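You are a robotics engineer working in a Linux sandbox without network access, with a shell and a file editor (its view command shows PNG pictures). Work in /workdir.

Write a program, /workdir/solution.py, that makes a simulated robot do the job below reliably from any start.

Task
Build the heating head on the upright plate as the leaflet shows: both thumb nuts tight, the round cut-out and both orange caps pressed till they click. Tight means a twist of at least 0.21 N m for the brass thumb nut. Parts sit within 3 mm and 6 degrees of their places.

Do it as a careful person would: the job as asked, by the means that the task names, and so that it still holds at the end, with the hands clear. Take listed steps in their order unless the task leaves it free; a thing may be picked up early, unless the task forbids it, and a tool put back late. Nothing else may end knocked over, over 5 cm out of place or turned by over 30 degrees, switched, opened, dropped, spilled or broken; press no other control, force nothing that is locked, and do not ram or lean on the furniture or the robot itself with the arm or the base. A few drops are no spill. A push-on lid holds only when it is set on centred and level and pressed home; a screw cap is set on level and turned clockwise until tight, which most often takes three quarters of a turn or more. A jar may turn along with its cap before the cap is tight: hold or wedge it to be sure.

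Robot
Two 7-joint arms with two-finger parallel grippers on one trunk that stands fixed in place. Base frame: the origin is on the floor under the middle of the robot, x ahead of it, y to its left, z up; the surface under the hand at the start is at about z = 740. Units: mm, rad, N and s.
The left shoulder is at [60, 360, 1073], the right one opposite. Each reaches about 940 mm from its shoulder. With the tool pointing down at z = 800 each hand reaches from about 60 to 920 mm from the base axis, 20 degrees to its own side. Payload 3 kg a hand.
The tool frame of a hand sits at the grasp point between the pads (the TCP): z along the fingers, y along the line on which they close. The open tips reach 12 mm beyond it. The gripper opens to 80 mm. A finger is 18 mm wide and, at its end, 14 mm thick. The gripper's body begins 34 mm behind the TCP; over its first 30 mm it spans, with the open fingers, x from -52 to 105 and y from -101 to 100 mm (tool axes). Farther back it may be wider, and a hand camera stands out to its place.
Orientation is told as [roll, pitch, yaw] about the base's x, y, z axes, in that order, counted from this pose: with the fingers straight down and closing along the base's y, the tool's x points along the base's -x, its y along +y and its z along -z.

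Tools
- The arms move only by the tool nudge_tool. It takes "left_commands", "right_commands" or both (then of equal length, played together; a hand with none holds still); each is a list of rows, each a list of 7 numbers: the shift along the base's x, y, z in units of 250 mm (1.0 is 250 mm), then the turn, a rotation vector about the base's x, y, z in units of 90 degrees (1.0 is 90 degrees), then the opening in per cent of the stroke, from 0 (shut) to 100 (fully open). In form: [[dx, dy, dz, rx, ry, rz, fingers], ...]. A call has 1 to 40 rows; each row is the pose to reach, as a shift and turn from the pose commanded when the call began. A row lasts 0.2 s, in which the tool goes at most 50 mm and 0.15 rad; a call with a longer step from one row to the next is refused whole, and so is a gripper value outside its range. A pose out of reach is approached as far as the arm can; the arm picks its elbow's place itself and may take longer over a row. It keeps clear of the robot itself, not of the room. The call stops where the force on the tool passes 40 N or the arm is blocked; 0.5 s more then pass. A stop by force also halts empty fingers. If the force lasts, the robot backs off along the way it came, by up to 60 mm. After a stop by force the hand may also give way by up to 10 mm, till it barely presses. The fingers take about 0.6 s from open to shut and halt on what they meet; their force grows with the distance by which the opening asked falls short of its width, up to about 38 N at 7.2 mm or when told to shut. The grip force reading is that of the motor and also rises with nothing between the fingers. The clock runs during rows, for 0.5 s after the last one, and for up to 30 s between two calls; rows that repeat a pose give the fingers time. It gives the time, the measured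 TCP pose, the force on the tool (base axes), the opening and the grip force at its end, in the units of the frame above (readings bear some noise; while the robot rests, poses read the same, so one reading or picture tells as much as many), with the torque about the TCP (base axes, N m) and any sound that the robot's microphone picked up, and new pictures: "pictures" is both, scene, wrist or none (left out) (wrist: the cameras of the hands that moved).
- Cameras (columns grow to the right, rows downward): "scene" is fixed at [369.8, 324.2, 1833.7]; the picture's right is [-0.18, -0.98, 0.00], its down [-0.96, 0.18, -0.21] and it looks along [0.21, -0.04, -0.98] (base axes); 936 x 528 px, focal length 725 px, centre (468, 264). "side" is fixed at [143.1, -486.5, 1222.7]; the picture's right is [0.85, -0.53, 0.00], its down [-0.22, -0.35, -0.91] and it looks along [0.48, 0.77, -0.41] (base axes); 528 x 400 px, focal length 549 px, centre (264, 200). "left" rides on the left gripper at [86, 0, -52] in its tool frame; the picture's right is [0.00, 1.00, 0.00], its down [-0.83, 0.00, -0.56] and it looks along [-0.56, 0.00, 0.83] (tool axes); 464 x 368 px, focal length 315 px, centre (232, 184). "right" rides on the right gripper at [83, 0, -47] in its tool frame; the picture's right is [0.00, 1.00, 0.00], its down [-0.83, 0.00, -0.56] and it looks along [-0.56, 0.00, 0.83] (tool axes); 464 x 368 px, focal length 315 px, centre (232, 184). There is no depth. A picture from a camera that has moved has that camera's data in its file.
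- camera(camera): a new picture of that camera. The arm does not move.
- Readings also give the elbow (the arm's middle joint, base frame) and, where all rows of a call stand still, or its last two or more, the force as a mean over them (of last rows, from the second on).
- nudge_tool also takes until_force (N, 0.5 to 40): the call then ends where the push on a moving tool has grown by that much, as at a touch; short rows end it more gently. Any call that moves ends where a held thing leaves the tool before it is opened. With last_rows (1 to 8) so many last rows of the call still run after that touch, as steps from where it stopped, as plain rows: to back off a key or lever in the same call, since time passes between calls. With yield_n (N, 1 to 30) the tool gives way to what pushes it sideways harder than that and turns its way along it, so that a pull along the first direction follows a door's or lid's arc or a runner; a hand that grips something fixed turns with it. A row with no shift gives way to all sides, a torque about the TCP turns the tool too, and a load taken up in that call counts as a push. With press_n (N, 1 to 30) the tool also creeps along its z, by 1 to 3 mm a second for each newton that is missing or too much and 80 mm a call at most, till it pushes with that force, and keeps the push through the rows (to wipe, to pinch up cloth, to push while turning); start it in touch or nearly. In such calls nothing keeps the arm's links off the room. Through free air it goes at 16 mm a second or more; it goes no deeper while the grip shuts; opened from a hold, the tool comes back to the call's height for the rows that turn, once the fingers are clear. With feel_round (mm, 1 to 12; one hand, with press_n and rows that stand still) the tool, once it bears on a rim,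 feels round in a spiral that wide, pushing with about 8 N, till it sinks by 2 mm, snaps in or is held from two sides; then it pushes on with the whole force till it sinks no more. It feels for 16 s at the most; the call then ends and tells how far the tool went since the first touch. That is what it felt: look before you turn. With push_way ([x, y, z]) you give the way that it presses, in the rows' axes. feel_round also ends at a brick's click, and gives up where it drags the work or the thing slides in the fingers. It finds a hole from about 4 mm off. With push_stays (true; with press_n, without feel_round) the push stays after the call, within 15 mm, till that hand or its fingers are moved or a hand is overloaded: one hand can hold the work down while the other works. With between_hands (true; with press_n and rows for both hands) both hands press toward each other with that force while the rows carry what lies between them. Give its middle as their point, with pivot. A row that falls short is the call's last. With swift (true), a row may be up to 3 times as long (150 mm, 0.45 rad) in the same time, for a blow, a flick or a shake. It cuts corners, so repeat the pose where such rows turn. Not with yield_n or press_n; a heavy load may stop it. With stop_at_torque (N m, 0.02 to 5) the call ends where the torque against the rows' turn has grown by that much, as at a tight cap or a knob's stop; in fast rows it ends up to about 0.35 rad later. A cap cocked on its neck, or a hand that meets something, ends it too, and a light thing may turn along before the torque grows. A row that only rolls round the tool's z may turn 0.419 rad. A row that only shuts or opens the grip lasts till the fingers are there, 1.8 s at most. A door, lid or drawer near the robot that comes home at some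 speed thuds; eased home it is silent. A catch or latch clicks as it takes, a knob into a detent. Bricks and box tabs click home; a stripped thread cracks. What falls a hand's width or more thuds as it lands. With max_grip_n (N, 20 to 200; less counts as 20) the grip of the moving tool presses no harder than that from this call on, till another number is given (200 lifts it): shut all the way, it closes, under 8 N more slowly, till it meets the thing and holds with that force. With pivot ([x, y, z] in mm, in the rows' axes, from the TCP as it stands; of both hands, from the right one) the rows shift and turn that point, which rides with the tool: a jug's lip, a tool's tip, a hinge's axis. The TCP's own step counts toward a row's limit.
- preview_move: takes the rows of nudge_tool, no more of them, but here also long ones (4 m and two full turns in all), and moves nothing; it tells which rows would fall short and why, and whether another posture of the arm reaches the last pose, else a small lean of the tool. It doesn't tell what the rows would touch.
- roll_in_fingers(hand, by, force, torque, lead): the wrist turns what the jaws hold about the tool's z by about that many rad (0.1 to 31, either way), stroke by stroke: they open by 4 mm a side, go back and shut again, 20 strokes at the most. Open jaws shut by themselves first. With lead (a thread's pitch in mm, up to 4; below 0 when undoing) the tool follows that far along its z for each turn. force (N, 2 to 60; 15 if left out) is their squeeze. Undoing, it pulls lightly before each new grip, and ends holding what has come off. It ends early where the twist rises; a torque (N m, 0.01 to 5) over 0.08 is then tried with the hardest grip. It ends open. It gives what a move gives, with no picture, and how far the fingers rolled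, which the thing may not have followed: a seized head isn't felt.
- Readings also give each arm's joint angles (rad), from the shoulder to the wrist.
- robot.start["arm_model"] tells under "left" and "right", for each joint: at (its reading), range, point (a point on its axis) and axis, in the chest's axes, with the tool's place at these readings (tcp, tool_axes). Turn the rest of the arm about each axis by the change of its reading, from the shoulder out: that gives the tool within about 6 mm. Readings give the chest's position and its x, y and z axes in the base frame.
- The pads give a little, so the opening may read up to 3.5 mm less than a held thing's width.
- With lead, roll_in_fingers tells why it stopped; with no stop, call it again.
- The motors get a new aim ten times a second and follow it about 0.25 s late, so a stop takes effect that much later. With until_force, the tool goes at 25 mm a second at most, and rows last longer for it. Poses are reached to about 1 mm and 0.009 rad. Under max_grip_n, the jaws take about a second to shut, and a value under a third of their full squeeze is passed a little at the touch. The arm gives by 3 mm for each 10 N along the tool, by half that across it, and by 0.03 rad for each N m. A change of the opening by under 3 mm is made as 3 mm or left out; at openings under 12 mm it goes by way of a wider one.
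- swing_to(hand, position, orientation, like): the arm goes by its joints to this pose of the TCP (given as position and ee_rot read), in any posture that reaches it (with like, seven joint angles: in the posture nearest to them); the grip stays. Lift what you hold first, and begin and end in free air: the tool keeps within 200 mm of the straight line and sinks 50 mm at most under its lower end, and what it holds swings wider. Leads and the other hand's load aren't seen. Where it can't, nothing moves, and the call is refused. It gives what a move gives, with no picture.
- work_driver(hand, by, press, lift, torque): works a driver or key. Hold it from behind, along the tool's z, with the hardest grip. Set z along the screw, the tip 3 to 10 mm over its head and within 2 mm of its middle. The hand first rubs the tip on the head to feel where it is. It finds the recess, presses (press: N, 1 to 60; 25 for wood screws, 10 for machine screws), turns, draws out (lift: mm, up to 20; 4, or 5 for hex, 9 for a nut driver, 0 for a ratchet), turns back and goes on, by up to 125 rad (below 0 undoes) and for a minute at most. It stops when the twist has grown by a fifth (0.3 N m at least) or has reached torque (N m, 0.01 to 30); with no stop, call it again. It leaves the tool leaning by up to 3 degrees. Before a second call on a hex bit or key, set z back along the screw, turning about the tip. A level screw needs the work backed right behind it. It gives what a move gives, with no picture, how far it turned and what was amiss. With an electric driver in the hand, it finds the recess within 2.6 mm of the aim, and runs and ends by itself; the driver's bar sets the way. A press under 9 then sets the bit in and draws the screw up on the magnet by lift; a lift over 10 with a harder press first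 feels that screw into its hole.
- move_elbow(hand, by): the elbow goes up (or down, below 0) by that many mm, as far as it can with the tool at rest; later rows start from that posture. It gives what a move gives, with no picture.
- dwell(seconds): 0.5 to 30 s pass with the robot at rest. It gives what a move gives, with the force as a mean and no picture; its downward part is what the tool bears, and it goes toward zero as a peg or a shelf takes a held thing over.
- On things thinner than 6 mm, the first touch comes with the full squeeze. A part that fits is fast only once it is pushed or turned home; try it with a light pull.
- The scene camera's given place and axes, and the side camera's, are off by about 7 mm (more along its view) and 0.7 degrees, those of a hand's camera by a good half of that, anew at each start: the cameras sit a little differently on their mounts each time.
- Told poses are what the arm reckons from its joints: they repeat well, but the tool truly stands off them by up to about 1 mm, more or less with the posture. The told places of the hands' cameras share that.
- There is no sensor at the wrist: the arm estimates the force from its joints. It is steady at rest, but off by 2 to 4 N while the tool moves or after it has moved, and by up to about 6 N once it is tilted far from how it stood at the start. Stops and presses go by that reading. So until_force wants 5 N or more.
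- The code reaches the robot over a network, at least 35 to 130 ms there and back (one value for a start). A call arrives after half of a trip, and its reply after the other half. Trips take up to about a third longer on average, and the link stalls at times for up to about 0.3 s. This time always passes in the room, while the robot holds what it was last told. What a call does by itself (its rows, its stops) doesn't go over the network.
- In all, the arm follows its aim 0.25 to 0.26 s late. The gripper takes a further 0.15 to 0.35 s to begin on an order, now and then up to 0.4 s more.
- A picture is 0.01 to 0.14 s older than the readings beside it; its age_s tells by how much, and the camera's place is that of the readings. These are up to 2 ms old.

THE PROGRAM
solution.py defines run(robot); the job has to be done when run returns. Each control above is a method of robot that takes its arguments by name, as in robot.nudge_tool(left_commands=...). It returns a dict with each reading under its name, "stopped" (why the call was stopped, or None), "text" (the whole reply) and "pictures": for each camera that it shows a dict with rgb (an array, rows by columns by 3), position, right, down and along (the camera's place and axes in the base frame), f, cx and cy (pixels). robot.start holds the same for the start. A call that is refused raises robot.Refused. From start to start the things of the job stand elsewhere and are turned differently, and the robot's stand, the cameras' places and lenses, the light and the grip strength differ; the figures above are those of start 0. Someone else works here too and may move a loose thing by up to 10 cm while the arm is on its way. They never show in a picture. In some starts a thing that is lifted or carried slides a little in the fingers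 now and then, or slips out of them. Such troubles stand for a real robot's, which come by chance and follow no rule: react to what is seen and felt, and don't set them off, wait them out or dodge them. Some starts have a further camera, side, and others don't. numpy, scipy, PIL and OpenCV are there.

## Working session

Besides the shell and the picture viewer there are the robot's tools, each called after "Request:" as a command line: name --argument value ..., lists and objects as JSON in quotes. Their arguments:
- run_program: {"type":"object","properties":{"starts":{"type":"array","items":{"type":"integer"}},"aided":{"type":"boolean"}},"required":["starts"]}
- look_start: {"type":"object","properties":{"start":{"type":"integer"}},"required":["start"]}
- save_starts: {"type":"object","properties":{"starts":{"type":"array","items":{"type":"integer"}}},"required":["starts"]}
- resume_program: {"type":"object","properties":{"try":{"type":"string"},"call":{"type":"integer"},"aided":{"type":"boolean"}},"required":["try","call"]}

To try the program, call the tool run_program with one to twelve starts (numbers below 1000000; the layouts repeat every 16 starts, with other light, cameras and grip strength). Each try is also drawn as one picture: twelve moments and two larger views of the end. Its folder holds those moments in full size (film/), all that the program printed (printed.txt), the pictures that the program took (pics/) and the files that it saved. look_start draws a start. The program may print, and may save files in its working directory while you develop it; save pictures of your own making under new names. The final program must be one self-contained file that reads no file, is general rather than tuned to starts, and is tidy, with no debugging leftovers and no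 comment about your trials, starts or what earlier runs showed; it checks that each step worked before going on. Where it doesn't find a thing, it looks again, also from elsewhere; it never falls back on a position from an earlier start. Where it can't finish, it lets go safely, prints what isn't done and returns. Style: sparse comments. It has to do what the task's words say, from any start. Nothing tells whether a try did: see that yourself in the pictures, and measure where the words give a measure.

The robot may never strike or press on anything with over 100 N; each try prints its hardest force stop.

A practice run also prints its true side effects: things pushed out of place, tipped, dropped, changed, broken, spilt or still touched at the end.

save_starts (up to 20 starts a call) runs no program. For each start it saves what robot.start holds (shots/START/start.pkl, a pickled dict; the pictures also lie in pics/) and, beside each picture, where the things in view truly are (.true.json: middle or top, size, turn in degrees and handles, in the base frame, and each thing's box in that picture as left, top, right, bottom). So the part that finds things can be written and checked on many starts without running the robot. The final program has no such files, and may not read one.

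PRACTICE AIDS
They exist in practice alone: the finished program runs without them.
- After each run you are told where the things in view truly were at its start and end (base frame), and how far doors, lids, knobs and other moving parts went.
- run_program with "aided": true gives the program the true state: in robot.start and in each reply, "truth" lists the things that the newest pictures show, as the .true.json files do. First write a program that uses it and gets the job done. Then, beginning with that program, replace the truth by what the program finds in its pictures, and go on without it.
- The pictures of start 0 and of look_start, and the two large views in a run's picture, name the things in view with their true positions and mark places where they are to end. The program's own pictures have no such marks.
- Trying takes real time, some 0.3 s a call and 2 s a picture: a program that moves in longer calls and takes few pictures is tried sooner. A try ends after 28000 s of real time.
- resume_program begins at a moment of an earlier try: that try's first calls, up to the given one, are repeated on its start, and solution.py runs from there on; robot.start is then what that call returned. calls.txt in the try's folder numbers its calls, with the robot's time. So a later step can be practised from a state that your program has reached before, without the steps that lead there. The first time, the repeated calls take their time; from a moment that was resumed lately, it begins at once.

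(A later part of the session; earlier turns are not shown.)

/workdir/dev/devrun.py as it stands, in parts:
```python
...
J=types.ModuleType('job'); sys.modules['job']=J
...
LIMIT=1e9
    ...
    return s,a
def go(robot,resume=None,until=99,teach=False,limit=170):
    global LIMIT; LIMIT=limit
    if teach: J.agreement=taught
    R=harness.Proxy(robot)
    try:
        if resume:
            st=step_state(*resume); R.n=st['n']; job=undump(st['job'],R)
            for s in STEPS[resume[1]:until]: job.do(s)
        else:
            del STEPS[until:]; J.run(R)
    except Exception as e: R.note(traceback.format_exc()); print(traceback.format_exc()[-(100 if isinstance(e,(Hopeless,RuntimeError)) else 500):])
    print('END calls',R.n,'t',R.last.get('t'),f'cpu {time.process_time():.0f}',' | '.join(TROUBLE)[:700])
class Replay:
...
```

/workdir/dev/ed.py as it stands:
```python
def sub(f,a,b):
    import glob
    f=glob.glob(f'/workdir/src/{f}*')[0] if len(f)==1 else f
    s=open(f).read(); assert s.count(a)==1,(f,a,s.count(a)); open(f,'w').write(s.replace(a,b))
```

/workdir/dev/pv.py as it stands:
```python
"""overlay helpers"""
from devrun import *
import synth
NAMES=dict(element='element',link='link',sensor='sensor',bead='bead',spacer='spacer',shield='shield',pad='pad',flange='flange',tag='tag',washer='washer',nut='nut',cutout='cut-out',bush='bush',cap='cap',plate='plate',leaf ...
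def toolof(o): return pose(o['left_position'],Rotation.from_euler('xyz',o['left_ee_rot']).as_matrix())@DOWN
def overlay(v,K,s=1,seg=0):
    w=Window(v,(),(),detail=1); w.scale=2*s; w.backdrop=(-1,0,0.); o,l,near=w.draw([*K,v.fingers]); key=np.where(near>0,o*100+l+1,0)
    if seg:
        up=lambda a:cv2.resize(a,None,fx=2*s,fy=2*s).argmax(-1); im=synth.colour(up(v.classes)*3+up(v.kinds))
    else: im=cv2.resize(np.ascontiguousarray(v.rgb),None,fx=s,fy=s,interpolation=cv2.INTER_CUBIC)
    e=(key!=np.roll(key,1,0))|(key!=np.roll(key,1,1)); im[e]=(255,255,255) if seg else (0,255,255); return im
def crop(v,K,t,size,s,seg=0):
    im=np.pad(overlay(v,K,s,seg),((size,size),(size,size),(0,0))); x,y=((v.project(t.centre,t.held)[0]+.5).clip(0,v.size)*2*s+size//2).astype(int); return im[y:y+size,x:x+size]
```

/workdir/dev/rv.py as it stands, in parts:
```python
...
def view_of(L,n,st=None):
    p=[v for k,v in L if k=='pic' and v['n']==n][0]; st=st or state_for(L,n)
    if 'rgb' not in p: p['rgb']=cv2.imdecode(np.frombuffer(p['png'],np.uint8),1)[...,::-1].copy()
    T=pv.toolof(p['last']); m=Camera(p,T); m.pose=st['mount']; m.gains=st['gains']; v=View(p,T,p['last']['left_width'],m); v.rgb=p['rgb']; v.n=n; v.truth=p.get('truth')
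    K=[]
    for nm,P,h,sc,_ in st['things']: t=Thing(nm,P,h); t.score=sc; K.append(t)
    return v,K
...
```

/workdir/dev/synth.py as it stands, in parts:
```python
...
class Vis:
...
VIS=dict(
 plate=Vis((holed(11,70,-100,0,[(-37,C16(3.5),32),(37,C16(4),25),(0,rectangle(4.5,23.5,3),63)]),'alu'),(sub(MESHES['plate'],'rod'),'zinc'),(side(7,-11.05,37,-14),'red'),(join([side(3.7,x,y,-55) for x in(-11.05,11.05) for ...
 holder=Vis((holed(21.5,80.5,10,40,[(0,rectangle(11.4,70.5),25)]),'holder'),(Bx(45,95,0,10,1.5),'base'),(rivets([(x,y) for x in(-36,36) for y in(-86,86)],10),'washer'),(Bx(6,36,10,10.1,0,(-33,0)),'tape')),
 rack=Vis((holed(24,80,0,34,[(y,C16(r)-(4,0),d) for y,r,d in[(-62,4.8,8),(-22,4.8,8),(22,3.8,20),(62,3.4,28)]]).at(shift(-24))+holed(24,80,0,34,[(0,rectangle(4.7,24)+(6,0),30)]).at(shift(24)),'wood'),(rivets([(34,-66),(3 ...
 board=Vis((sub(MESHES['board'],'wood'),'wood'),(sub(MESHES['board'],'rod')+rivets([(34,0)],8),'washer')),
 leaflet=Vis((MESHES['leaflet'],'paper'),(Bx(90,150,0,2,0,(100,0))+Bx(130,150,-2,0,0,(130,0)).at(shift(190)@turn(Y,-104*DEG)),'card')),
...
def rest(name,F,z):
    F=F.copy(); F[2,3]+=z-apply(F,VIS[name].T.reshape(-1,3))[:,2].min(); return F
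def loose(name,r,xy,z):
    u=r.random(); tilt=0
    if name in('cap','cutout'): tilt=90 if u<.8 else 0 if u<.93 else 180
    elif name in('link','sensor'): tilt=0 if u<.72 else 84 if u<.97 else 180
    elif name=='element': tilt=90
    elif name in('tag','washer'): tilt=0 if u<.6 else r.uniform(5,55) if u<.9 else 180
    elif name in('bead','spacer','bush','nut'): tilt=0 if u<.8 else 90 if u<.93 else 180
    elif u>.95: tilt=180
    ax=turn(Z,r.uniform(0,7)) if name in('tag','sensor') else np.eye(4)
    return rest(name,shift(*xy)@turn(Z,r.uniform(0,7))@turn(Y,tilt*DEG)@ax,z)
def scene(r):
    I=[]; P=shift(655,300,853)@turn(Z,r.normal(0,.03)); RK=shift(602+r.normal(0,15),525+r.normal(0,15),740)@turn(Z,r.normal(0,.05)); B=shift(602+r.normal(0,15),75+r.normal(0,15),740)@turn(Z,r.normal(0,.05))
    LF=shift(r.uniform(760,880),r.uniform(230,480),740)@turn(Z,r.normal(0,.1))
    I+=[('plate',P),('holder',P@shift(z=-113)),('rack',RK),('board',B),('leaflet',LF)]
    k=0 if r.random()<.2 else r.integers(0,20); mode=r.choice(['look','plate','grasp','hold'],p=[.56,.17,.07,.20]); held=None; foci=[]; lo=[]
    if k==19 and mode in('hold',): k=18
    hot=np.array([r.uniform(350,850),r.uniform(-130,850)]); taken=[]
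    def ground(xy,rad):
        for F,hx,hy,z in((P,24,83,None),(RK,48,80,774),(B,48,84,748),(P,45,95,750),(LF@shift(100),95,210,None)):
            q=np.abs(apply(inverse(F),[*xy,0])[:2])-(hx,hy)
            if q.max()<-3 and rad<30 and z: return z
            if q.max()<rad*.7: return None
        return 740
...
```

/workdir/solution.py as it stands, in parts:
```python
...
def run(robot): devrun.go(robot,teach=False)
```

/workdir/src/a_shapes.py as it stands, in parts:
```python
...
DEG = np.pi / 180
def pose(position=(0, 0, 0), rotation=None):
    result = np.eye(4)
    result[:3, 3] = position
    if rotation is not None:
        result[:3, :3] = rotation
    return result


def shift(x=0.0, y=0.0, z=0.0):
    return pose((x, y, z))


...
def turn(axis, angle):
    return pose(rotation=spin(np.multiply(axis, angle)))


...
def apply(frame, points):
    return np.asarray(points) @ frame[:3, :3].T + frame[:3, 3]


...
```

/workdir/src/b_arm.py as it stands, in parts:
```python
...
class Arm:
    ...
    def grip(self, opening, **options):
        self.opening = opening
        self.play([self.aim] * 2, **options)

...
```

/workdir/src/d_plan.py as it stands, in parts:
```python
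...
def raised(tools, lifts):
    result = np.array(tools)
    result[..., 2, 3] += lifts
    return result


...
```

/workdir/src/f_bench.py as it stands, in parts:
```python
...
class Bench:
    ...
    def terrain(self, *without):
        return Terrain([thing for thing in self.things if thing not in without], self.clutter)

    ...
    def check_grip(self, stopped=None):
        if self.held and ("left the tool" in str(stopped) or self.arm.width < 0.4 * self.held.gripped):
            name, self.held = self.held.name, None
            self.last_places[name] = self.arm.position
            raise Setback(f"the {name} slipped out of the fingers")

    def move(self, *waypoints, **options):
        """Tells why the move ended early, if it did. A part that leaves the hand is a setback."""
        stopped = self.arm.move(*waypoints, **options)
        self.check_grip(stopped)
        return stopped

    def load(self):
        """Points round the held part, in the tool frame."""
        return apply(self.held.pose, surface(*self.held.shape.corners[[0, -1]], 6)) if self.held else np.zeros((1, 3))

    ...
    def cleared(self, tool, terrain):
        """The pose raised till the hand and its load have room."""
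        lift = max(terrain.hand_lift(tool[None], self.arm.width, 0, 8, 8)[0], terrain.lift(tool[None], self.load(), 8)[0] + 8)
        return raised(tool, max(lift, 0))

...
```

```bash
cd /workdir/dev; for f in ../runs/0{28,29,31,34}_*/calls.log; do grep -B1 -H "slipped out" $f | grep -v "^--" | sed 's/.*runs.//; s/calls.log.//; s/rot(.*) F/F/' | cut -c1-210; done | awk '{printf "%s%s", $0, (NR%2?" ":"\n")}' | sed 's/[0-9]*_start[0-9]*\/# SETBACK//' | cut -c1-260; grep -n "820.0)" ../runs/F16/calls.log | head -3 | cut -c1-200
```

```text
028_start96/228 t=488 l 16r d=(-125.6 -247.6 158.7) g=0.0  -> (595.4 299.9 942.0) F(0.6 0.5 -1.4) w=0.0 tz=0.02 hardest press of base, trunk or arm so far: 43 N  move the shield slipped out of the fingers
029_start102/230 t=414 l 17r d=(106.3 362.6 156.6) g=0.0  -> (462.8 158.6 937.6) F(-0.8 -0.9 -0.3) w=0.0 tz=0.09 heard: thud | stopped in row 4 (left hand): the held thing left the tool; the commanded pose is n  move the spacer slipped out of the fingers
029_start102/490 t=881 l 5r d=(0.0 0.0 30.0) g=0.0  -> (545.9 186.9 790.2) F(-0.1 0.8 0.9) w=0.0 tz=0.05   move the washer slipped out of the fingers
031_start113/430 t=742 l 2r d=(0.0 0.0 0.0) g=0.0  -> (693.6 423.5 917.8) F(-0.6 1.3 -2.5) w=0.0 tz=-0.02   screw the nut slipped out of the fingers
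031_start119/310 t=575 l 5r d=(0.0 0.0 30.0) g=0.0  -> (772.5 25.0 784.4) F(0.1 2.6 -2.1) w=39.5 tz=0.04 stopped in row 5 (left hand): the held thing left the tool; the commanded pose is now the measured one  move the flange slipped out of the fingers
031_start119/420 t=756 l 3r d=(-0.1 -0.1 -40.1) g=0.0  -> (504.6 69.5 767.1) F(-1.5 1.5 0.4) w=0.0 tz=0.10 stopped in row 3 (left hand): the held thing left the tool; the commanded pose is now the measured one  move the washer slipped out of the fingers
031_start123/484 t=883 l 5r d=(0.0 0.0 30.0) g=0.0  -> (561.6 120.2 790.5) F(-0.1 -2.7 -2.6) w=0.0 tz=0.10   move the washer slipped out of the fingers
034_start129/360 t=648 l 31r d=(-16.7 5.1 87.7) g=0.0  -> (520.7 649.5 838.9) F(4.9 -0.3 0.1) w=17.7 tz=-0.10 stopped in row 9 (left hand): the held thing left the tool; the commanded pose is now the measured o  move the shield slipped out of the fingers
034_start136/350 t=652 l 12r d=(156.3 -224.9 157.9) g=0.0  -> (583.3 536.0 823.3) F(-0.7 0.3 -0.8) w=25.8 tz=-0.09 stopped in row 6 (left hand): the held thing left the tool; the commanded pose is now the measu  move the shield slipped out of the fingers
034_start136/611 t=1248 l 19r d=(105.2 194.4 157.1) g=0.0  -> (574.2 164.3 814.6) F(0.2 0.4 2.3) w=0.0 tz=0.01 stopped in row 4 (left hand): the held thing left the tool; the commanded pose is now the measured   move the nut slipped out of the fingers
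034_start136/715 t=1566 l 19r d=(-56.2 -294.7 266.4) g=0.0  -> (503.5 425.9 816.6) F(0.3 1.2 -0.4) w=0.0 tz=-0.04 stopped in row 11 (left hand): the held thing left the tool; the commanded pose is now the measu  move the cutout slipped out of the fingers
034_start137/215 t=399 l 5r d=(0.0 0.0 30.0) g=0.0  -> (403.8 213.7 786.3) F(-0.5 0.8 -1.0) w=0.0 tz=-0.14 stopped in row 5 (left hand): the held thing left the tool; the commanded pose is now the measured one  move the spacer slipped out of the fingers
034_start137/307 t=586 l 21r d=(163.8 155.8 157.3) g=0.0  -> (493.1 182.0 824.6) F(0.0 0.2 -1.0) w=0.0 tz=0.09 stopped in row 12 (left hand): the held thing left the tool; the commanded pose is now the measured  move the spacer slipped out of the fingers
034_start143/390 t=696 l 5r d=(0.0 0.0 30.0) g=0.0  -> (591.0 -29.8 790.9) F(-1.2 0.4 -0.2) w=0.0 tz=-0.03   move the washer slipped out of the fingers
268:207 t=395 l 18r d=(-273.2 -0.5 26.1) g=0.0  -> (484.2 259.5 820.0) rot(-0.000 0.333 -2.618) F(0.0 0.0 0.0) w=14.8 tz=0.00 
269:208 t=395 l swing_to position=[484.22, 259.48, 820.04] orientation=[0.0, 0.33, -2.62] -> (484.2 259.5 820.0) rot(-0.000 0.333 -2.618) F(0.0 0.0 0.0) w=14.8 tz=0.00 
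270:209 t=395 l swing_to position=[484.22, 259.48, 820.04] orientation=[0.0, 0.33, -2.62] -> (484.2 259.5 820.0) rot(-0.000 0.333 -2.618) F(0.0 0.0 0.0) w=14.8 tz=0.00 
```

```bash
cd /workdir/dev; python3 - <<'E'
from ed import sub
sub('devrun.py','''def go(robot,resume=None,until=99,teach=False,limit=170):
    global LIMIT; LIMIT=limit
''','''def dropper(drops,seed):
    r=np.random.default_rng(seed); f=Job.seize; drops=list(drops)
    def seize(j,part,*a):
        f(j,part,*a)
        if part.name in drops:
            drops.remove(part.name); arm=j.arm; N(j,'TEST DROP',part.name)
            goal=j.cleared(shift(*r.normal(0,25,2)-(20,0),r.uniform(0,110))@arm.aim,j.terrain()); top=max(goal[2,3],arm.aim[2,3])
            goal=j.cleared(raised(goal,top-goal[2,3]),j.terrain()); arm.move(raised(arm.aim,goal[2,3]-arm.aim[2,3]),goal)
            goal=j.cleared(goal@turn(Y,r.normal(0,.2)),j.terrain()); arm.move(goal)
            arm.grip(min(80,arm.width+10)); arm.move(raised(arm.aim,25),rest=2); arm.grip(0); j.check_grip()
    Job.seize=seize
def go(robot,resume=None,until=99,teach=False,limit=170,drops=(),only=None):
    global LIMIT; LIMIT=limit
    if drops: dropper(drops,int(1e4*abs(robot.start['right_position'][0])))
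''')
sub('devrun.py','''            del STEPS[until:]; J.run(R)''','''            del STEPS[until:]
            if only: STEPS[:]=[STEPS[i] for i in only]
            J.run(R)''')
E
./mk "until=3,drops=('element','link','sensor'),limit=200"; cat n5.log; free -m
```

```text
               total        used        free      shared  buff/cache   available
Mem:            3984         657        2711          14         860        3326
Swap:              0           0           0
```

Request:
run_program --starts '[144,145,147,149,152,155,158]' --aided true

```text
start 144: the program ran to its end; ended at 525 s after 265 calls; force stops 0; side effects: none; picture: runs/035_start144/film.png
truly, at the start (base frame, mm): hairpin heating element middle [632.0, 525.0, 804.0], turned -90.0 degrees; brass heat sensor middle [522.0, 412.0, 763.0], turned 21.0 degrees; red thermal link middle [477.0, 520.0, 758.0], turned 118.0 degrees; blue ceramic bead middle [684.0, 158.0, 746.0], turned -140.0 degrees; steel spacer middle [758.0, 261.0, 749.0], turned -62.0 degrees; white ceramic bush middle [574.0, 503.0, 775.0], turned -90.0 degrees; blue ceramic bead middle [655.0, -139.0, 746.0], turned -8.0 degrees; steel spacer middle [642.0, 156.0, 757.0], turned 92.0 degrees; white ceramic bush middle [574.0, 463.0, 775.0], turned -90.0 degrees; steel heat shield middle [722.0, 548.0, 746.0], turned -91.0 degrees; brown insulating pad middle [571.0, 252.0, 745.0], turned 95.0 degrees; black flange middle [744.0, 29.0, 746.0], turned 40.0 degrees; yellow earth tag middle [605.0, 83.0, 753.0], turned -102.0 degrees; steel washer middle [632.0, 38.0, 749.0], turned -94.0 degrees; brass thumb nut middle [507.0, -10.0, 747.0], turned -165.0 degrees; orange terminal cap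 middle [714.0, 417.0, 746.0], turned -75.0 degrees
truly, at the end (base frame, mm): hairpin heating element middle [658.0, 522.0, 771.0], turned -133.0 degrees; brass heat sensor middle [522.0, 412.0, 763.0], turned 21.0 degrees; red thermal link middle [477.0, 520.0, 758.0], turned 118.0 degrees; blue ceramic bead middle [684.0, 158.0, 746.0], turned -140.0 degrees; steel spacer middle [758.0, 261.0, 749.0], turned -62.0 degrees; white ceramic bush middle [574.0, 503.0, 775.0], turned -90.0 degrees; blue ceramic bead middle [655.0, -139.0, 746.0], turned -8.0 degrees; steel spacer middle [642.0, 156.0, 757.0], turned 92.0 degrees; white ceramic bush middle [574.0, 463.0, 775.0], turned -90.0 degrees; steel heat shield middle [722.0, 548.0, 746.0], turned -91.0 degrees; brown insulating pad middle [571.0, 252.0, 745.0], turned 95.0 degrees; black flange middle [744.0, 29.0, 746.0], turned 40.0 degrees; yellow earth tag middle [605.0, 83.0, 753.0], turned -102.0 degrees; brass thumb nut middle [507.0, -10.0, 747.0], turned -165.0 degrees; brass thumb nut middle [434.0, 221.0, 747.0], turned -8.0 degrees; round safety cut-out middle [569.0, 674.0, 748.0], turned -169.0 degrees
        ^^^^^^^^^^^^^^^^^^^^^^^^^^^^^^^^^^^^^^^^^^^^^^^^^
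RuntimeError: too many calls in this step

END calls 266 t 524.8 cpu 129 84:the element slipped out of the fingers

start 145: the program ran to its end; ended at 541 s after 273 calls; force stops 0; side effects: none; picture: runs/035_start145/film.png
truly, at the start (base frame, mm): hairpin heating element middle [682.0, 575.0, 804.0], turned -90.0 degrees; brass heat sensor middle [817.0, 524.0, 763.0], turned -62.0 degrees; red thermal link middle [671.0, 339.0, 768.0], turned -91.0 degrees; blue ceramic bead middle [661.0, 128.0, 754.0], turned 41.0 degrees; steel spacer middle [625.0, -43.0, 749.0], turned 22.0 degrees; white ceramic bush middle [624.0, 553.0, 775.0], turned -90.0 degrees; blue ceramic bead middle [530.0, 327.0, 746.0], turned 107.0 degrees; steel spacer middle [604.0, 265.0, 749.0], turned 174.0 degrees; white ceramic bush middle [624.0, 513.0, 775.0], turned -90.0 degrees; steel heat shield middle [701.0, 817.0, 746.0], turned 163.0 degrees; brown insulating pad middle [789.0, 195.0, 745.0], turned 176.0 degrees; black flange middle [829.0, 54.0, 746.0], turned -6.0 degrees; yellow earth tag middle [668.0, 160.0, 753.0], turned -88.0 degrees; steel washer middle [689.0, 85.0, 749.0], turned -79.0 degrees; brass thumb nut middle [829.0, 275.0, 747.0], turned -84.0 degrees; orange terminal cap middle [516.0, 582.0, 746.0], turned 54.0 degrees
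truly, at the end (base frame, mm): hairpin heating element middle [601.0, 544.0, 778.0], turned -64.0 degrees; brass heat sensor middle [817.0, 524.0, 763.0], turned -62.0 degrees; red thermal link middle [671.0, 339.0, 768.0], turned -91.0 degrees; blue ceramic bead middle [661.0, 128.0, 754.0], turned 41.0 degrees; steel spacer middle [625.0, -43.0, 749.0], turned 22.0 degrees; white ceramic bush middle [624.0, 553.0, 775.0], turned -90.0 degrees; blue ceramic bead middle [530.0, 327.0, 746.0], turned 107.0 degrees; steel spacer middle [604.0, 265.0, 749.0], turned 174.0 degrees; white ceramic bush middle [624.0, 513.0, 775.0], turned -90.0 degrees; steel heat shield middle [701.0, 817.0, 746.0], turned 163.0 degrees; brown insulating pad middle [789.0, 195.0, 745.0], turned 176.0 degrees; black flange middle [829.0, 54.0, 746.0], turned -6.0 degrees; yellow earth tag middle [668.0, 160.0, 753.0], turned -88.0 degrees; steel washer middle [689.0, 85.0, 749.0], turned -79.0 degrees; brass thumb nut middle [829.0, 275.0, 747.0], turned -84.0 degrees; orange terminal cap middle [516.0, 582.0, 746.0], turned 54.0 degrees
        ^^^^^^^^^^^^^^^^^^^^^^^^^^^^^^^^^^^^^^^^^^^^^^^^^
RuntimeError: too many calls in this step

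END calls 274 t 541.4 cpu 135 94:the element slipped out of the fingers

start 147: the program ran to its end; ended at 527 s after 267 calls; force stops 0; side effects: none; picture: runs/035_start147/film.png
truly, at the start (base frame, mm): hairpin heating element middle [582.0, 475.0, 804.0], turned -90.0 degrees; brass heat sensor middle [458.0, 307.0, 763.0], turned 140.0 degrees; red thermal link middle [741.0, 524.0, 758.0], turned 176.0 degrees; blue ceramic bead middle [752.0, 387.0, 746.0], turned -148.0 degrees; steel spacer middle [442.0, -28.0, 749.0], turned -60.0 degrees; white ceramic bush middle [524.0, 453.0, 775.0], turned -90.0 degrees; blue ceramic bead middle [739.0, 140.0, 746.0], turned -36.0 degrees; steel spacer middle [536.0, -128.0, 749.0], turned 2.0 degrees; white ceramic bush middle [524.0, 413.0, 775.0], turned -90.0 degrees; steel heat shield middle [715.0, 301.0, 746.0], turned -77.0 degrees; brown insulating pad middle [418.0, 169.0, 745.0], turned 72.0 degrees; black flange middle [707.0, 0.0, 746.0], turned 137.0 degrees; yellow earth tag middle [562.0, 33.0, 753.0], turned -96.0 degrees; steel washer middle [586.0, -14.0, 749.0], turned -107.0 degrees; brass thumb nut middle [476.0, -139.0, 747.0], turned 2.0 degrees; orange terminal cap middle [595.0, 672.0, 746.0], turned -84.0 degrees
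truly, at the end (base frame, mm): hairpin heating element middle [505.0, 507.0, 778.0], turned -89.0 degrees; brass heat sensor middle [458.0, 307.0, 763.0], turned 140.0 degrees; red thermal link middle [741.0, 524.0, 758.0], turned 176.0 degrees; blue ceramic bead middle [752.0, 387.0, 746.0], turned -148.0 degrees; steel spacer middle [442.0, -28.0, 749.0], turned -60.0 degrees; white ceramic bush middle [524.0, 453.0, 775.0], turned -90.0 degrees; blue ceramic bead middle [739.0, 140.0, 746.0], turned -36.0 degrees; steel spacer middle [536.0, -128.0, 749.0], turned 2.0 degrees; white ceramic bush middle [524.0, 413.0, 775.0], turned -90.0 degrees; steel heat shield middle [715.0, 301.0, 746.0], turned -77.0 degrees; brown insulating pad middle [418.0, 169.0, 745.0], turned 72.0 degrees; black flange middle [707.0, 0.0, 746.0], turned 137.0 degrees; yellow earth tag middle [562.0, 33.0, 753.0], turned -96.0 degrees; steel washer middle [586.0, -14.0, 749.0], turned -107.0 degrees; brass thumb nut middle [476.0, -139.0, 747.0], turned 2.0 degrees; orange terminal cap middle [595.0, 672.0, 746.0], turned -84.0 degrees
        ^^^^^^^^^^^^^^^^^^^^^^^^^^^^^^^^^^^^^^^^^^^^^^^^^
RuntimeError: too many calls in this step

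END calls 268 t 527.1 cpu 132 86:the element slipped out of the fingers

start 149: the program ran to its end; ended at 560 s after 270 calls; force stops 0; side effects: none; picture: runs/035_start149/film.png
truly, at the start (base frame, mm): hairpin heating element middle [682.0, 525.0, 804.0], turned -90.0 degrees; brass heat sensor middle [515.0, 445.0, 763.0], turned 83.0 degrees; red thermal link middle [767.0, 310.0, 758.0], turned 75.0 degrees; blue ceramic bead middle [827.0, 265.0, 746.0], turned -171.0 degrees; steel spacer middle [619.0, 306.0, 749.0], turned 116.0 degrees; white ceramic bush middle [624.0, 503.0, 775.0], turned -90.0 degrees; blue ceramic bead middle [529.0, 261.0, 746.0], turned 32.0 degrees; steel spacer middle [575.0, -28.0, 749.0], turned 169.0 degrees; white ceramic bush middle [624.0, 463.0, 775.0], turned -90.0 degrees; steel heat shield middle [760.0, 563.0, 746.0], turned 99.0 degrees; brown insulating pad middle [525.0, 162.0, 745.0], turned 114.0 degrees; black flange middle [818.0, 99.0, 746.0], turned 114.0 degrees; yellow earth tag middle [654.0, 113.0, 758.0], turned -85.0 degrees; steel washer middle [665.0, 77.0, 749.0], turned -109.0 degrees; brass thumb nut middle [731.0, -45.0, 747.0], turned 37.0 degrees; orange terminal cap middle [609.0, 651.0, 746.0], turned -67.0 degrees
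truly, at the end (base frame, mm): hairpin heating element middle [757.0, 404.0, 751.0], turned -128.0 degrees; brass heat sensor middle [515.0, 445.0, 763.0], turned 83.0 degrees; red thermal link middle [767.0, 310.0, 758.0], turned 75.0 degrees; blue ceramic bead middle [827.0, 265.0, 746.0], turned -171.0 degrees; steel spacer middle [619.0, 306.0, 749.0], turned 116.0 degrees; white ceramic bush middle [624.0, 503.0, 775.0], turned -90.0 degrees; blue ceramic bead middle [529.0, 261.0, 746.0], turned 32.0 degrees; steel spacer middle [575.0, -28.0, 749.0], turned 169.0 degrees; white ceramic bush middle [624.0, 463.0, 775.0], turned -90.0 degrees; steel heat shield middle [760.0, 563.0, 746.0], turned 99.0 degrees; brown insulating pad middle [525.0, 162.0, 745.0], turned 114.0 degrees; black flange middle [818.0, 99.0, 746.0], turned 114.0 degrees; yellow earth tag middle [654.0, 113.0, 758.0], turned -85.0 degrees; steel washer middle [665.0, 77.0, 749.0], turned -109.0 degrees; brass thumb nut middle [731.0, -45.0, 747.0], turned 37.0 degrees; orange terminal cap middle [609.0, 651.0, 746.0], turned -67.0 degrees
        ^^^^^^^^^^^^^^^^^^^^^^^^^^^^^^^^^^^^^^^^^^^^^^^^^
RuntimeError: too many calls in this step

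END calls 271 t 559.8 cpu 130 89:the element slipped out of the fingers

start 152: the program ran to its end; ended at 522 s after 265 calls; force stops 0; side effects: none; picture: runs/035_start152/film.png
truly, at the start (base frame, mm): hairpin heating element middle [682.0, 625.0, 804.0], turned -90.0 degrees; brass heat sensor middle [756.0, 632.0, 763.0], turned -5.0 degrees; red thermal link middle [667.0, 813.0, 758.0], turned -1.0 degrees; blue ceramic bead middle [767.0, 544.0, 746.0], turned 69.0 degrees; steel spacer middle [699.0, -4.0, 749.0], turned 136.0 degrees; white ceramic bush middle [624.0, 603.0, 775.0], turned -90.0 degrees; blue ceramic bead middle [610.0, 290.0, 746.0], turned 75.0 degrees; steel spacer middle [613.0, 362.0, 749.0], turned -124.0 degrees; white ceramic bush middle [624.0, 563.0, 775.0], turned -90.0 degrees; steel heat shield middle [493.0, 673.0, 746.0], turned -92.0 degrees; brown insulating pad middle [530.0, 410.0, 745.0], turned 100.0 degrees; black flange middle [804.0, 413.0, 746.0], turned 91.0 degrees; yellow earth tag middle [646.0, 217.0, 760.0], turned -75.0 degrees; steel washer middle [666.0, 139.0, 749.0], turned -101.0 degrees; brass thumb nut middle [864.0, 123.0, 747.0], turned 71.0 degrees; orange terminal cap middle [787.0, 593.0, 746.0], turned 81.0 degrees
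truly, at the end (base frame, mm): hairpin heating element middle [756.0, 604.0, 746.0], turned -51.0 degrees; brass heat sensor middle [787.0, 633.0, 746.0], turned -96.0 degrees; red thermal link middle [667.0, 813.0, 758.0], turned -1.0 degrees; blue ceramic bead middle [767.0, 544.0, 746.0], turned 69.0 degrees; steel spacer middle [699.0, -4.0, 749.0], turned 136.0 degrees; white ceramic bush middle [624.0, 603.0, 775.0], turned -90.0 degrees; blue ceramic bead middle [610.0, 290.0, 746.0], turned 75.0 degrees; steel spacer middle [613.0, 362.0, 749.0], turned -124.0 degrees; white ceramic bush middle [624.0, 562.0, 775.0], turned -90.0 degrees; steel heat shield middle [493.0, 673.0, 746.0], turned -92.0 degrees; brown insulating pad middle [530.0, 410.0, 745.0], turned 100.0 degrees; black flange middle [804.0, 413.0, 746.0], turned 91.0 degrees; yellow earth tag middle [646.0, 217.0, 760.0], turned -75.0 degrees; steel washer middle [666.0, 139.0, 749.0], turned -101.0 degrees; brass thumb nut middle [864.0, 123.0, 747.0], turned 71.0 degrees; orange terminal cap middle [831.0, 561.0, 747.0], turned -171.0 degrees
        ^^^^^^^^^^^^^^^^^^^^^^^^^^^^^^^^^^^^^^^^^^^^^^^^^
RuntimeError: too many calls in this step

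END calls 266 t 522.2 cpu 141 84:the element slipped out of the fingers

start 155: the program ran to its end; ended at 518 s after 269 calls; force stops 0; side effects: none; picture: runs/035_start155/film.png
truly, at the start (base frame, mm): hairpin heating element middle [582.0, 625.0, 804.0], turned -90.0 degrees; brass heat sensor middle [536.0, 499.0, 763.0], turned -67.0 degrees; red thermal link middle [509.0, 826.0, 758.0], turned -103.0 degrees; blue ceramic bead middle [389.0, 237.0, 746.0], turned -171.0 degrees; steel spacer middle [727.0, 402.0, 749.0], turned 133.0 degrees; white ceramic bush middle [524.0, 603.0, 775.0], turned -90.0 degrees; blue ceramic bead middle [505.0, 317.0, 746.0], turned -171.0 degrees; steel spacer middle [689.0, 118.0, 749.0], turned 76.0 degrees; white ceramic bush middle [524.0, 563.0, 775.0], turned -90.0 degrees; steel heat shield middle [722.0, 561.0, 746.0], turned -88.0 degrees; brown insulating pad middle [432.0, 400.0, 745.0], turned 153.0 degrees; black flange middle [693.0, 269.0, 746.0], turned -114.0 degrees; yellow earth tag middle [571.0, 211.0, 753.0], turned -86.0 degrees; steel washer middle [549.0, 171.0, 749.0], turned -114.0 degrees; brass thumb nut middle [360.0, 309.0, 747.0], turned -145.0 degrees; orange terminal cap middle [466.0, 610.0, 746.0], turned -51.0 degrees
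truly, at the end (base frame, mm): hairpin heating element middle [614.0, 621.0, 778.0], turned -90.0 degrees; brass heat sensor middle [536.0, 499.0, 763.0], turned -67.0 degrees; red thermal link middle [509.0, 826.0, 758.0], turned -103.0 degrees; blue ceramic bead middle [389.0, 237.0, 746.0], turned -171.0 degrees; steel spacer middle [727.0, 402.0, 749.0], turned 133.0 degrees; white ceramic bush middle [524.0, 603.0, 775.0], turned -90.0 degrees; blue ceramic bead middle [505.0, 317.0, 746.0], turned -171.0 degrees; steel spacer middle [689.0, 118.0, 749.0], turned 76.0 degrees; white ceramic bush middle [524.0, 563.0, 775.0], turned -90.0 degrees; steel heat shield middle [722.0, 561.0, 746.0], turned -88.0 degrees; brown insulating pad middle [432.0, 400.0, 745.0], turned 153.0 degrees; black flange middle [693.0, 269.0, 746.0], turned -114.0 degrees; yellow earth tag middle [571.0, 211.0, 753.0], turned -86.0 degrees; steel washer middle [549.0, 171.0, 749.0], turned -114.0 degrees; brass thumb nut middle [360.0, 309.0, 747.0], turned -145.0 degrees; orange terminal cap middle [466.0, 610.0, 746.0], turned -51.0 degrees
        ^^^^^^^^^^^^^^^^^^^^^^^^^^^^^^^^^^^^^^^^^^^^^^^^^
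RuntimeError: too many calls in this step

END calls 270 t 518.2 cpu 121 88:the element slipped out of the fingers

start 158: the program ran to its end; ended at 533 s after 269 calls; force stops 0; side effects: none; picture: runs/035_start158/film.png
truly, at the start (base frame, mm): hairpin heating element middle [632.0, 575.0, 804.0], turned -90.0 degrees; brass heat sensor middle [545.0, 738.0, 763.0], turned 118.0 degrees; red thermal link middle [499.0, 416.0, 758.0], turned -90.0 degrees; blue ceramic bead middle [802.0, 101.0, 746.0], turned -40.0 degrees; steel spacer middle [541.0, 331.0, 749.0], turned 3.0 degrees; white ceramic bush middle [574.0, 553.0, 775.0], turned -90.0 degrees; blue ceramic bead middle [558.0, 254.0, 746.0], turned 159.0 degrees; steel spacer middle [358.0, 299.0, 749.0], turned 168.0 degrees; white ceramic bush middle [574.0, 513.0, 775.0], turned -90.0 degrees; steel heat shield middle [730.0, 552.0, 746.0], turned -94.0 degrees; brown insulating pad middle [450.0, 397.0, 745.0], turned 115.0 degrees; black flange middle [714.0, 103.0, 746.0], turned -119.0 degrees; yellow earth tag middle [600.0, 143.0, 753.0], turned -59.0 degrees; steel washer middle [631.0, 87.0, 749.0], turned -115.0 degrees; brass thumb nut middle [476.0, 224.0, 747.0], turned -92.0 degrees; orange terminal cap middle [713.0, 652.0, 746.0], turned 28.0 degrees
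truly, at the end (base frame, mm): hairpin heating element middle [687.0, 592.0, 768.0], turned -91.0 degrees; brass heat sensor middle [545.0, 738.0, 763.0], turned 118.0 degrees; red thermal link middle [499.0, 416.0, 758.0], turned -90.0 degrees; blue ceramic bead middle [802.0, 101.0, 746.0], turned -40.0 degrees; steel spacer middle [541.0, 331.0, 749.0], turned 3.0 degrees; white ceramic bush middle [574.0, 553.0, 775.0], turned -90.0 degrees; blue ceramic bead middle [558.0, 254.0, 746.0], turned 159.0 degrees; steel spacer middle [358.0, 299.0, 749.0], turned 168.0 degrees; white ceramic bush middle [574.0, 513.0, 775.0], turned -90.0 degrees; steel heat shield middle [730.0, 552.0, 746.0], turned -94.0 degrees; brown insulating pad middle [450.0, 397.0, 745.0], turned 115.0 degrees; black flange middle [714.0, 103.0, 746.0], turned -119.0 degrees; yellow earth tag middle [600.0, 143.0, 753.0], turned -59.0 degrees; steel washer middle [631.0, 87.0, 749.0], turned -115.0 degrees; brass thumb nut middle [476.0, 224.0, 747.0], turned -92.0 degrees; orange terminal cap middle [713.0, 652.0, 746.0], turned 28.0 degrees
        ^^^^^^^^^^^^^^^^^^^^^^^^^^^^^^^^^^^^^^^^^^^^^^^^^
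RuntimeError: too many calls in this step

END calls 270 t 533.0 cpu 132 88:the element slipped out of the fingers
```

```bash
cd /workdir/dev; cat rv.py; for s in 144 145 149 152; do echo == $s; grep "#" ../runs/035_start$s/calls.log | grep -A14 "TEST DROP" | cut -c1-200 | grep -v " -  + $"; done
```

```text
"""rv.py RUN n1,n2,.. [name] : overlay of the logged state on views (rgb over seg); name -> crops round that thing"""
from devrun import *
import pv
from lib import sheet
def state_for(L,n):
    S=[v for k,v in L if k=='state']; c=[s for s in S if n in s['views']]
    return c[-1] if c else ([s for s in S if s['n']>=n] or S[-1:])[0]
def view_of(L,n,st=None):
    p=[v for k,v in L if k=='pic' and v['n']==n][0]; st=st or state_for(L,n)
    if 'rgb' not in p: p['rgb']=cv2.imdecode(np.frombuffer(p['png'],np.uint8),1)[...,::-1].copy()
    T=pv.toolof(p['last']); m=Camera(p,T); m.pose=st['mount']; m.gains=st['gains']; v=View(p,T,p['last']['left_width'],m); v.rgb=p['rgb']; v.n=n; v.truth=p.get('truth')
    K=[]
    for nm,P,h,sc,_ in st['things']: t=Thing(nm,P,h); t.score=sc; K.append(t)
    return v,K
if __name__=='__main__':
    L=harness.load(sys.argv[1],False); cols=[]
    for n in eval(sys.argv[2]+','):
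        v,K=view_of(L,n)
        if len(sys.argv)>3:
            c=[t for t in K if t.name==sys.argv[3]]; t=max(c,key=lambda t:(t.held,-norm(v.project(t.centre,t.held)[0]-v.centre))); print(n,d(t),np.round(agreement(t,windows_on([t],[v],K)),2).tolist())
            s=int(sys.argv[4]) if len(sys.argv)>4 else 2; cols.append(np.vstack([pv.crop(v,K,t,300,s,seg=g) for g in(0,1)]))
        else: cols.append(np.vstack([pv.overlay(v,K,1,seg=g) for g in(0,1)]))
    cv2.imwrite('/workdir/v/a.png',np.hstack(cols)[...,::-1])
== 144
# TEST DROP element
# SETBACK pick the element slipped out of the fingers
# review [88] - cap:0.67[660.5 461.2 746.5]t92 + cap:0.74[683.  421.5 746.6]t90 cutout:0.37[673.1 492.2 748.1]t89
# review [91, 94, 99] - cutout:0.37[673.1 492.2 748.1]t89 + 
# review [116, 119, 122] - shield:0.91[722.  548.1 745.9] + 
== 145
# TEST DROP element
# SETBACK pick the element slipped out of the fingers
# review [104, 107, 110] - shield:0.49[870.4 566.1 859.1]t160 + element:0.35[600.3 544.3 778. ]t89 err[-0.7  0.3 -0. ]
# review [113, 116] - element:0.35[600.3 544.3 778. ]t89 + 
# review [110, 119, 122] - shield:0.90[701.  817.4 746. ] + 
# review [119, 122, 125] -  + shield:0.93[700.8 816.7 746. ] err[-0.2 -0.3  0. ]
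# review [128, 131, 134] -  + element:0.47[602.9 543.  777.9]t88 err[ 1.9 -1.  -0.1]
# review [137, 140] - element:0.47[602.9 543.  777.9]t88 + 
== 149
# TEST DROP element
# SETBACK pick the element slipped out of the fingers
# review [93] - cutout:0.69[796.8 408.6 747.8]t91 + cutout:0.51[813.1 343.7 748. ]t91
# review [93, 96] - spacer:0.36[718.4 346.2 861.6]t90 + 
# review [96, 99, 102] -  + cutout:0.44[725.8 426.2 748.1]t92
# review [102, 105, 108] - cutout:0.44[725.8 426.2 748.1]t92 + cutout:0.38[732.4 430.7 748. ]t85
# review [120, 127, 130] -  + element:0.34[745.3 424.8 759.7]t88
# review [133, 136] - element:0.34[745.3 424.8 759.7]t88 + 
== 152
# TEST DROP element
# SETBACK pick the element slipped out of the fingers
# review [88] - cap:0.74[787.4 593.7 746.5]t92 + cap:0.76[831.5 561.3 746.5]t90 err[ 0.5  0.3 -0.5]
# review [88, 91] - sensor:0.76[756.4 633.1 763.1] + 
# review [91, 94, 97] -  + element:0.39[757.3 604.3 744.3]t89 err[ 1.3  0.3 -1.7] sensor:0.45[790.  633.  746.2]t90 err[3.  0.  0.2]
# review [100, 103] - element:0.39[757.3 604.3 744.3]t89 + 
# review [109, 116, 119] -  + element:0.37[714.4 574.7 744.1]t93
# review [122, 125] - element:0.37[714.4 574.7 744.1]t93 + element:0.43[661.2 606.9 743.9]t88
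# review [128, 131] - element:0.43[661.2 606.9 743.9]t88 + 
```

```bash
cd /workdir/dev; cat > rs.py <<'E'
"""rs.py run:n run:n ... : picture over labels"""
from rv import *
cols=[]
for a in sys.argv[1:]:
    run,n=a.split(':'); v,K=view_of(harness.load(run,False),int(n)); cols.append(np.vstack([pv.overlay(v,K,1,seg=g) for g in(0,1)]))
cv2.imwrite('/workdir/v/a.png',np.hstack(cols)[...,::-1])
E
python3 rs.py 035_start144:88 035_start145:113 035_start149:133 035_start152:100; cat n5.log
```

```text
0.17 step 5381 syn/real [[0.1934, 0.0886], [0.1293, 0.073]]
0.33 step 9355 syn/real [[0.1962, 0.088], [0.1284, 0.0732]]
0.50 step 12543 syn/real [[0.1832, 0.0851], [0.1162, 0.0668]]
```

View /workdir/v/a.png

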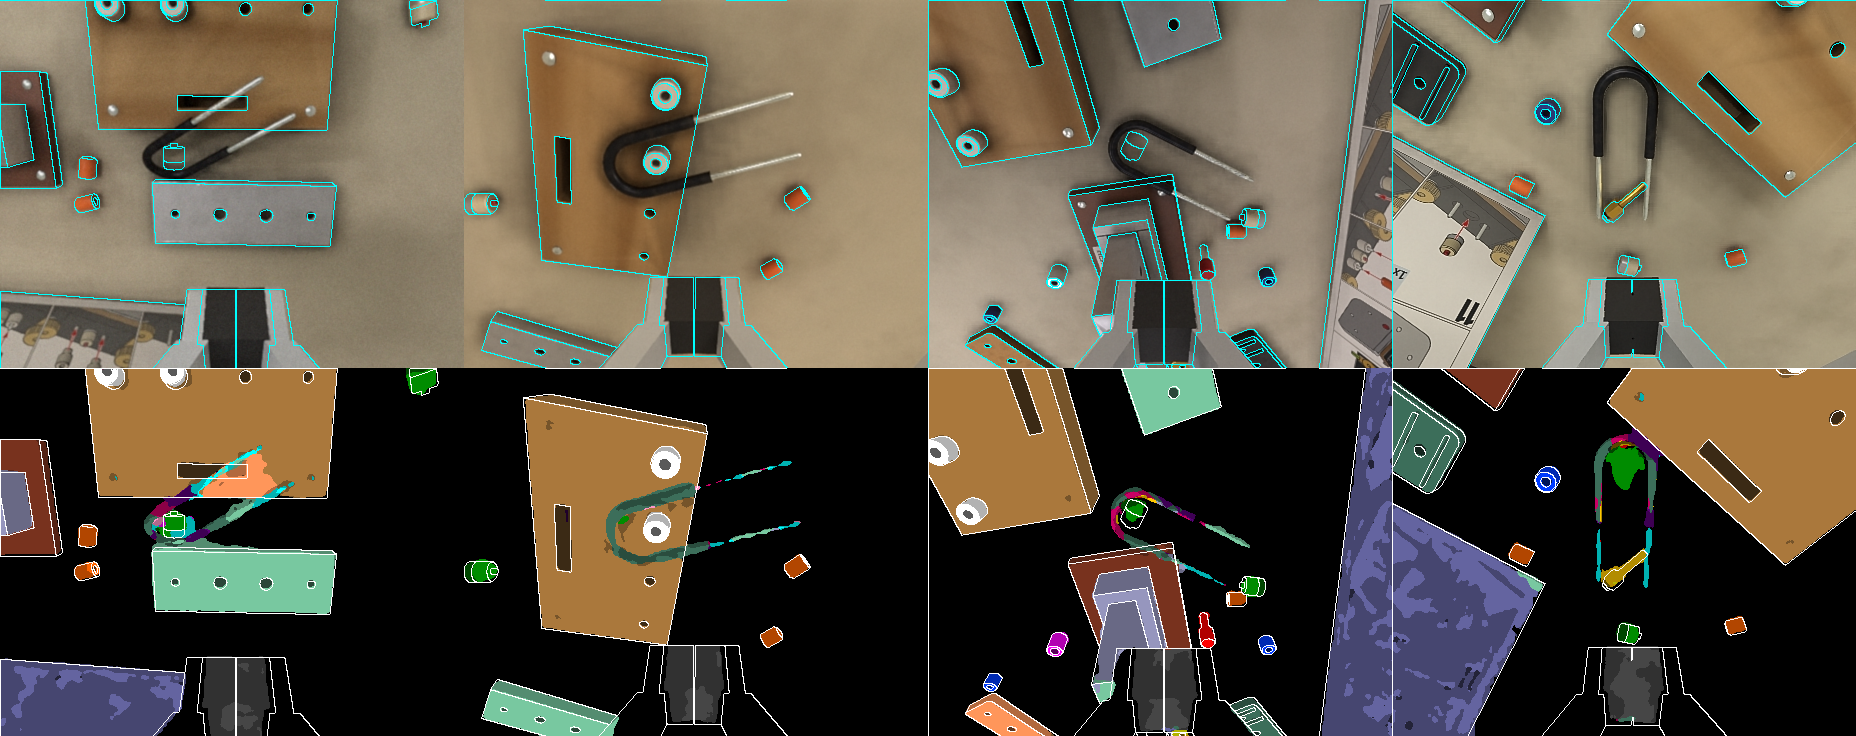

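```bash
cd /workdir/dev; pkill -f net.py; cp n5.pkl n5a.pkl; python3 - <<'E'
from ed import sub
sub('synth.py','''    junk=[]
''','''    if r.random()<DROP:
        mode='look' if r.random()<.8 else 'grasp'; held=None; lo=[]
        for n in r.choice(['element','link','sensor','shield','flange','pad','tag'],r.integers(1,3),p=[.55,.1,.1,.08,.08,.04,.05]):
            xy=[RK[:2,3]+r.normal(0,(50,70)),hot+r.normal(0,40,2),np.array([r.uniform(350,800),r.uniform(-100,850)])][r.integers(3)]; big=n in('shield','flange','pad')
            if (np.abs(xy-P[:2,3])<(60,120)).all() or apply(inverse(LF),[*xy,0])[0]>-40: xy=np.array([r.uniform(380,520),r.uniform(0,700)])
            z=ground(xy,5) or 740; lean=r.random()<.4
            if n=='element': R=turn(Y,(90+lean*r.uniform(-40,30))*DEG)@turn(Z,lean*r.normal(0,.4))
            elif big or n=='tag': R=turn(X,np.pi*r.integers(2)+lean*r.normal(0,.3))@turn(Y,lean*r.normal(0,.5))
            else: R=turn(Y,(r.uniform(82,91)+lean*r.normal(0,12))*DEG)@turn(Z,r.uniform(0,7))
            F=rest(n,shift(*xy)@turn(Z,r.uniform(0,7))@R@pose(-VIS[n].c),z); I.append((n,F)); lo.append((n,F))
    junk=[]
''')
sub('synth.py','''        u=r.random()
        if mode=='plate':''','''        u=r.random()*(.62 if len(lo)<3 else 1)
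        if mode=='plate':''')
sub('synth.py','''def scene(r):''','''DROP=.6
def scene(r):''')
E
python3 synth.py show 6; nohup python3 synth.py gen 22 14 > /tmp/syn.log 2>&1 &
cd /workdir/dev; python3 - <<'E'
import harness
for s in (144,145,147,149,152,155,158):
    P=[v for k,v in harness.load(f'035_start{s}',False) if k=='pic' and v['n']>100]
    print(s,[[x for x in p['truth'] if 'element' in x['name']] for p in P if any('element' in x['name'] for x in p['truth'])][-1])
E
```

```text
0.05346382326549954
144 [{'name': 'hairpin heating element', 'centre': [658.0, 522.0, 771.0], 'size': [46.0, 8.0, 120.0], 'yaw': -133.0, 'tilt': 67, 'foot_top_z': [733.0, 810.0]}]
145 [{'name': 'hairpin heating element', 'centre': [601.0, 544.0, 778.0], 'size': [46.0, 8.0, 120.0], 'yaw': -64.0, 'tilt': 90, 'foot_top_z': [774.0, 782.0]}]
147 [{'name': 'hairpin heating element', 'centre': [505.0, 507.0, 778.0], 'size': [46.0, 8.0, 120.0], 'yaw': -89.0, 'tilt': 90, 'foot_top_z': [774.0, 782.0]}]
149 [{'name': 'hairpin heating element', 'centre': [757.0, 404.0, 751.0], 'size': [46.0, 8.0, 120.0], 'yaw': -128.0, 'tilt': 86, 'foot_top_z': [738.0, 763.0]}]
152 [{'name': 'hairpin heating element', 'centre': [756.0, 604.0, 746.0], 'size': [46.0, 8.0, 120.0], 'yaw': -51.0, 'tilt': 88, 'foot_top_z': [739.0, 753.0]}]
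155 [{'name': 'hairpin heating element', 'centre': [614.0, 621.0, 778.0], 'size': [46.0, 8.0, 120.0], 'yaw': -90.0, 'tilt': 90, 'foot_top_z': [774.0, 782.0]}]
158 [{'name': 'hairpin heating element', 'centre': [687.0, 592.0, 768.0], 'size': [46.0, 8.0, 120.0], 'yaw': -91.0, 'tilt': 105, 'foot_top_z': [749.0, 787.0]}]
```

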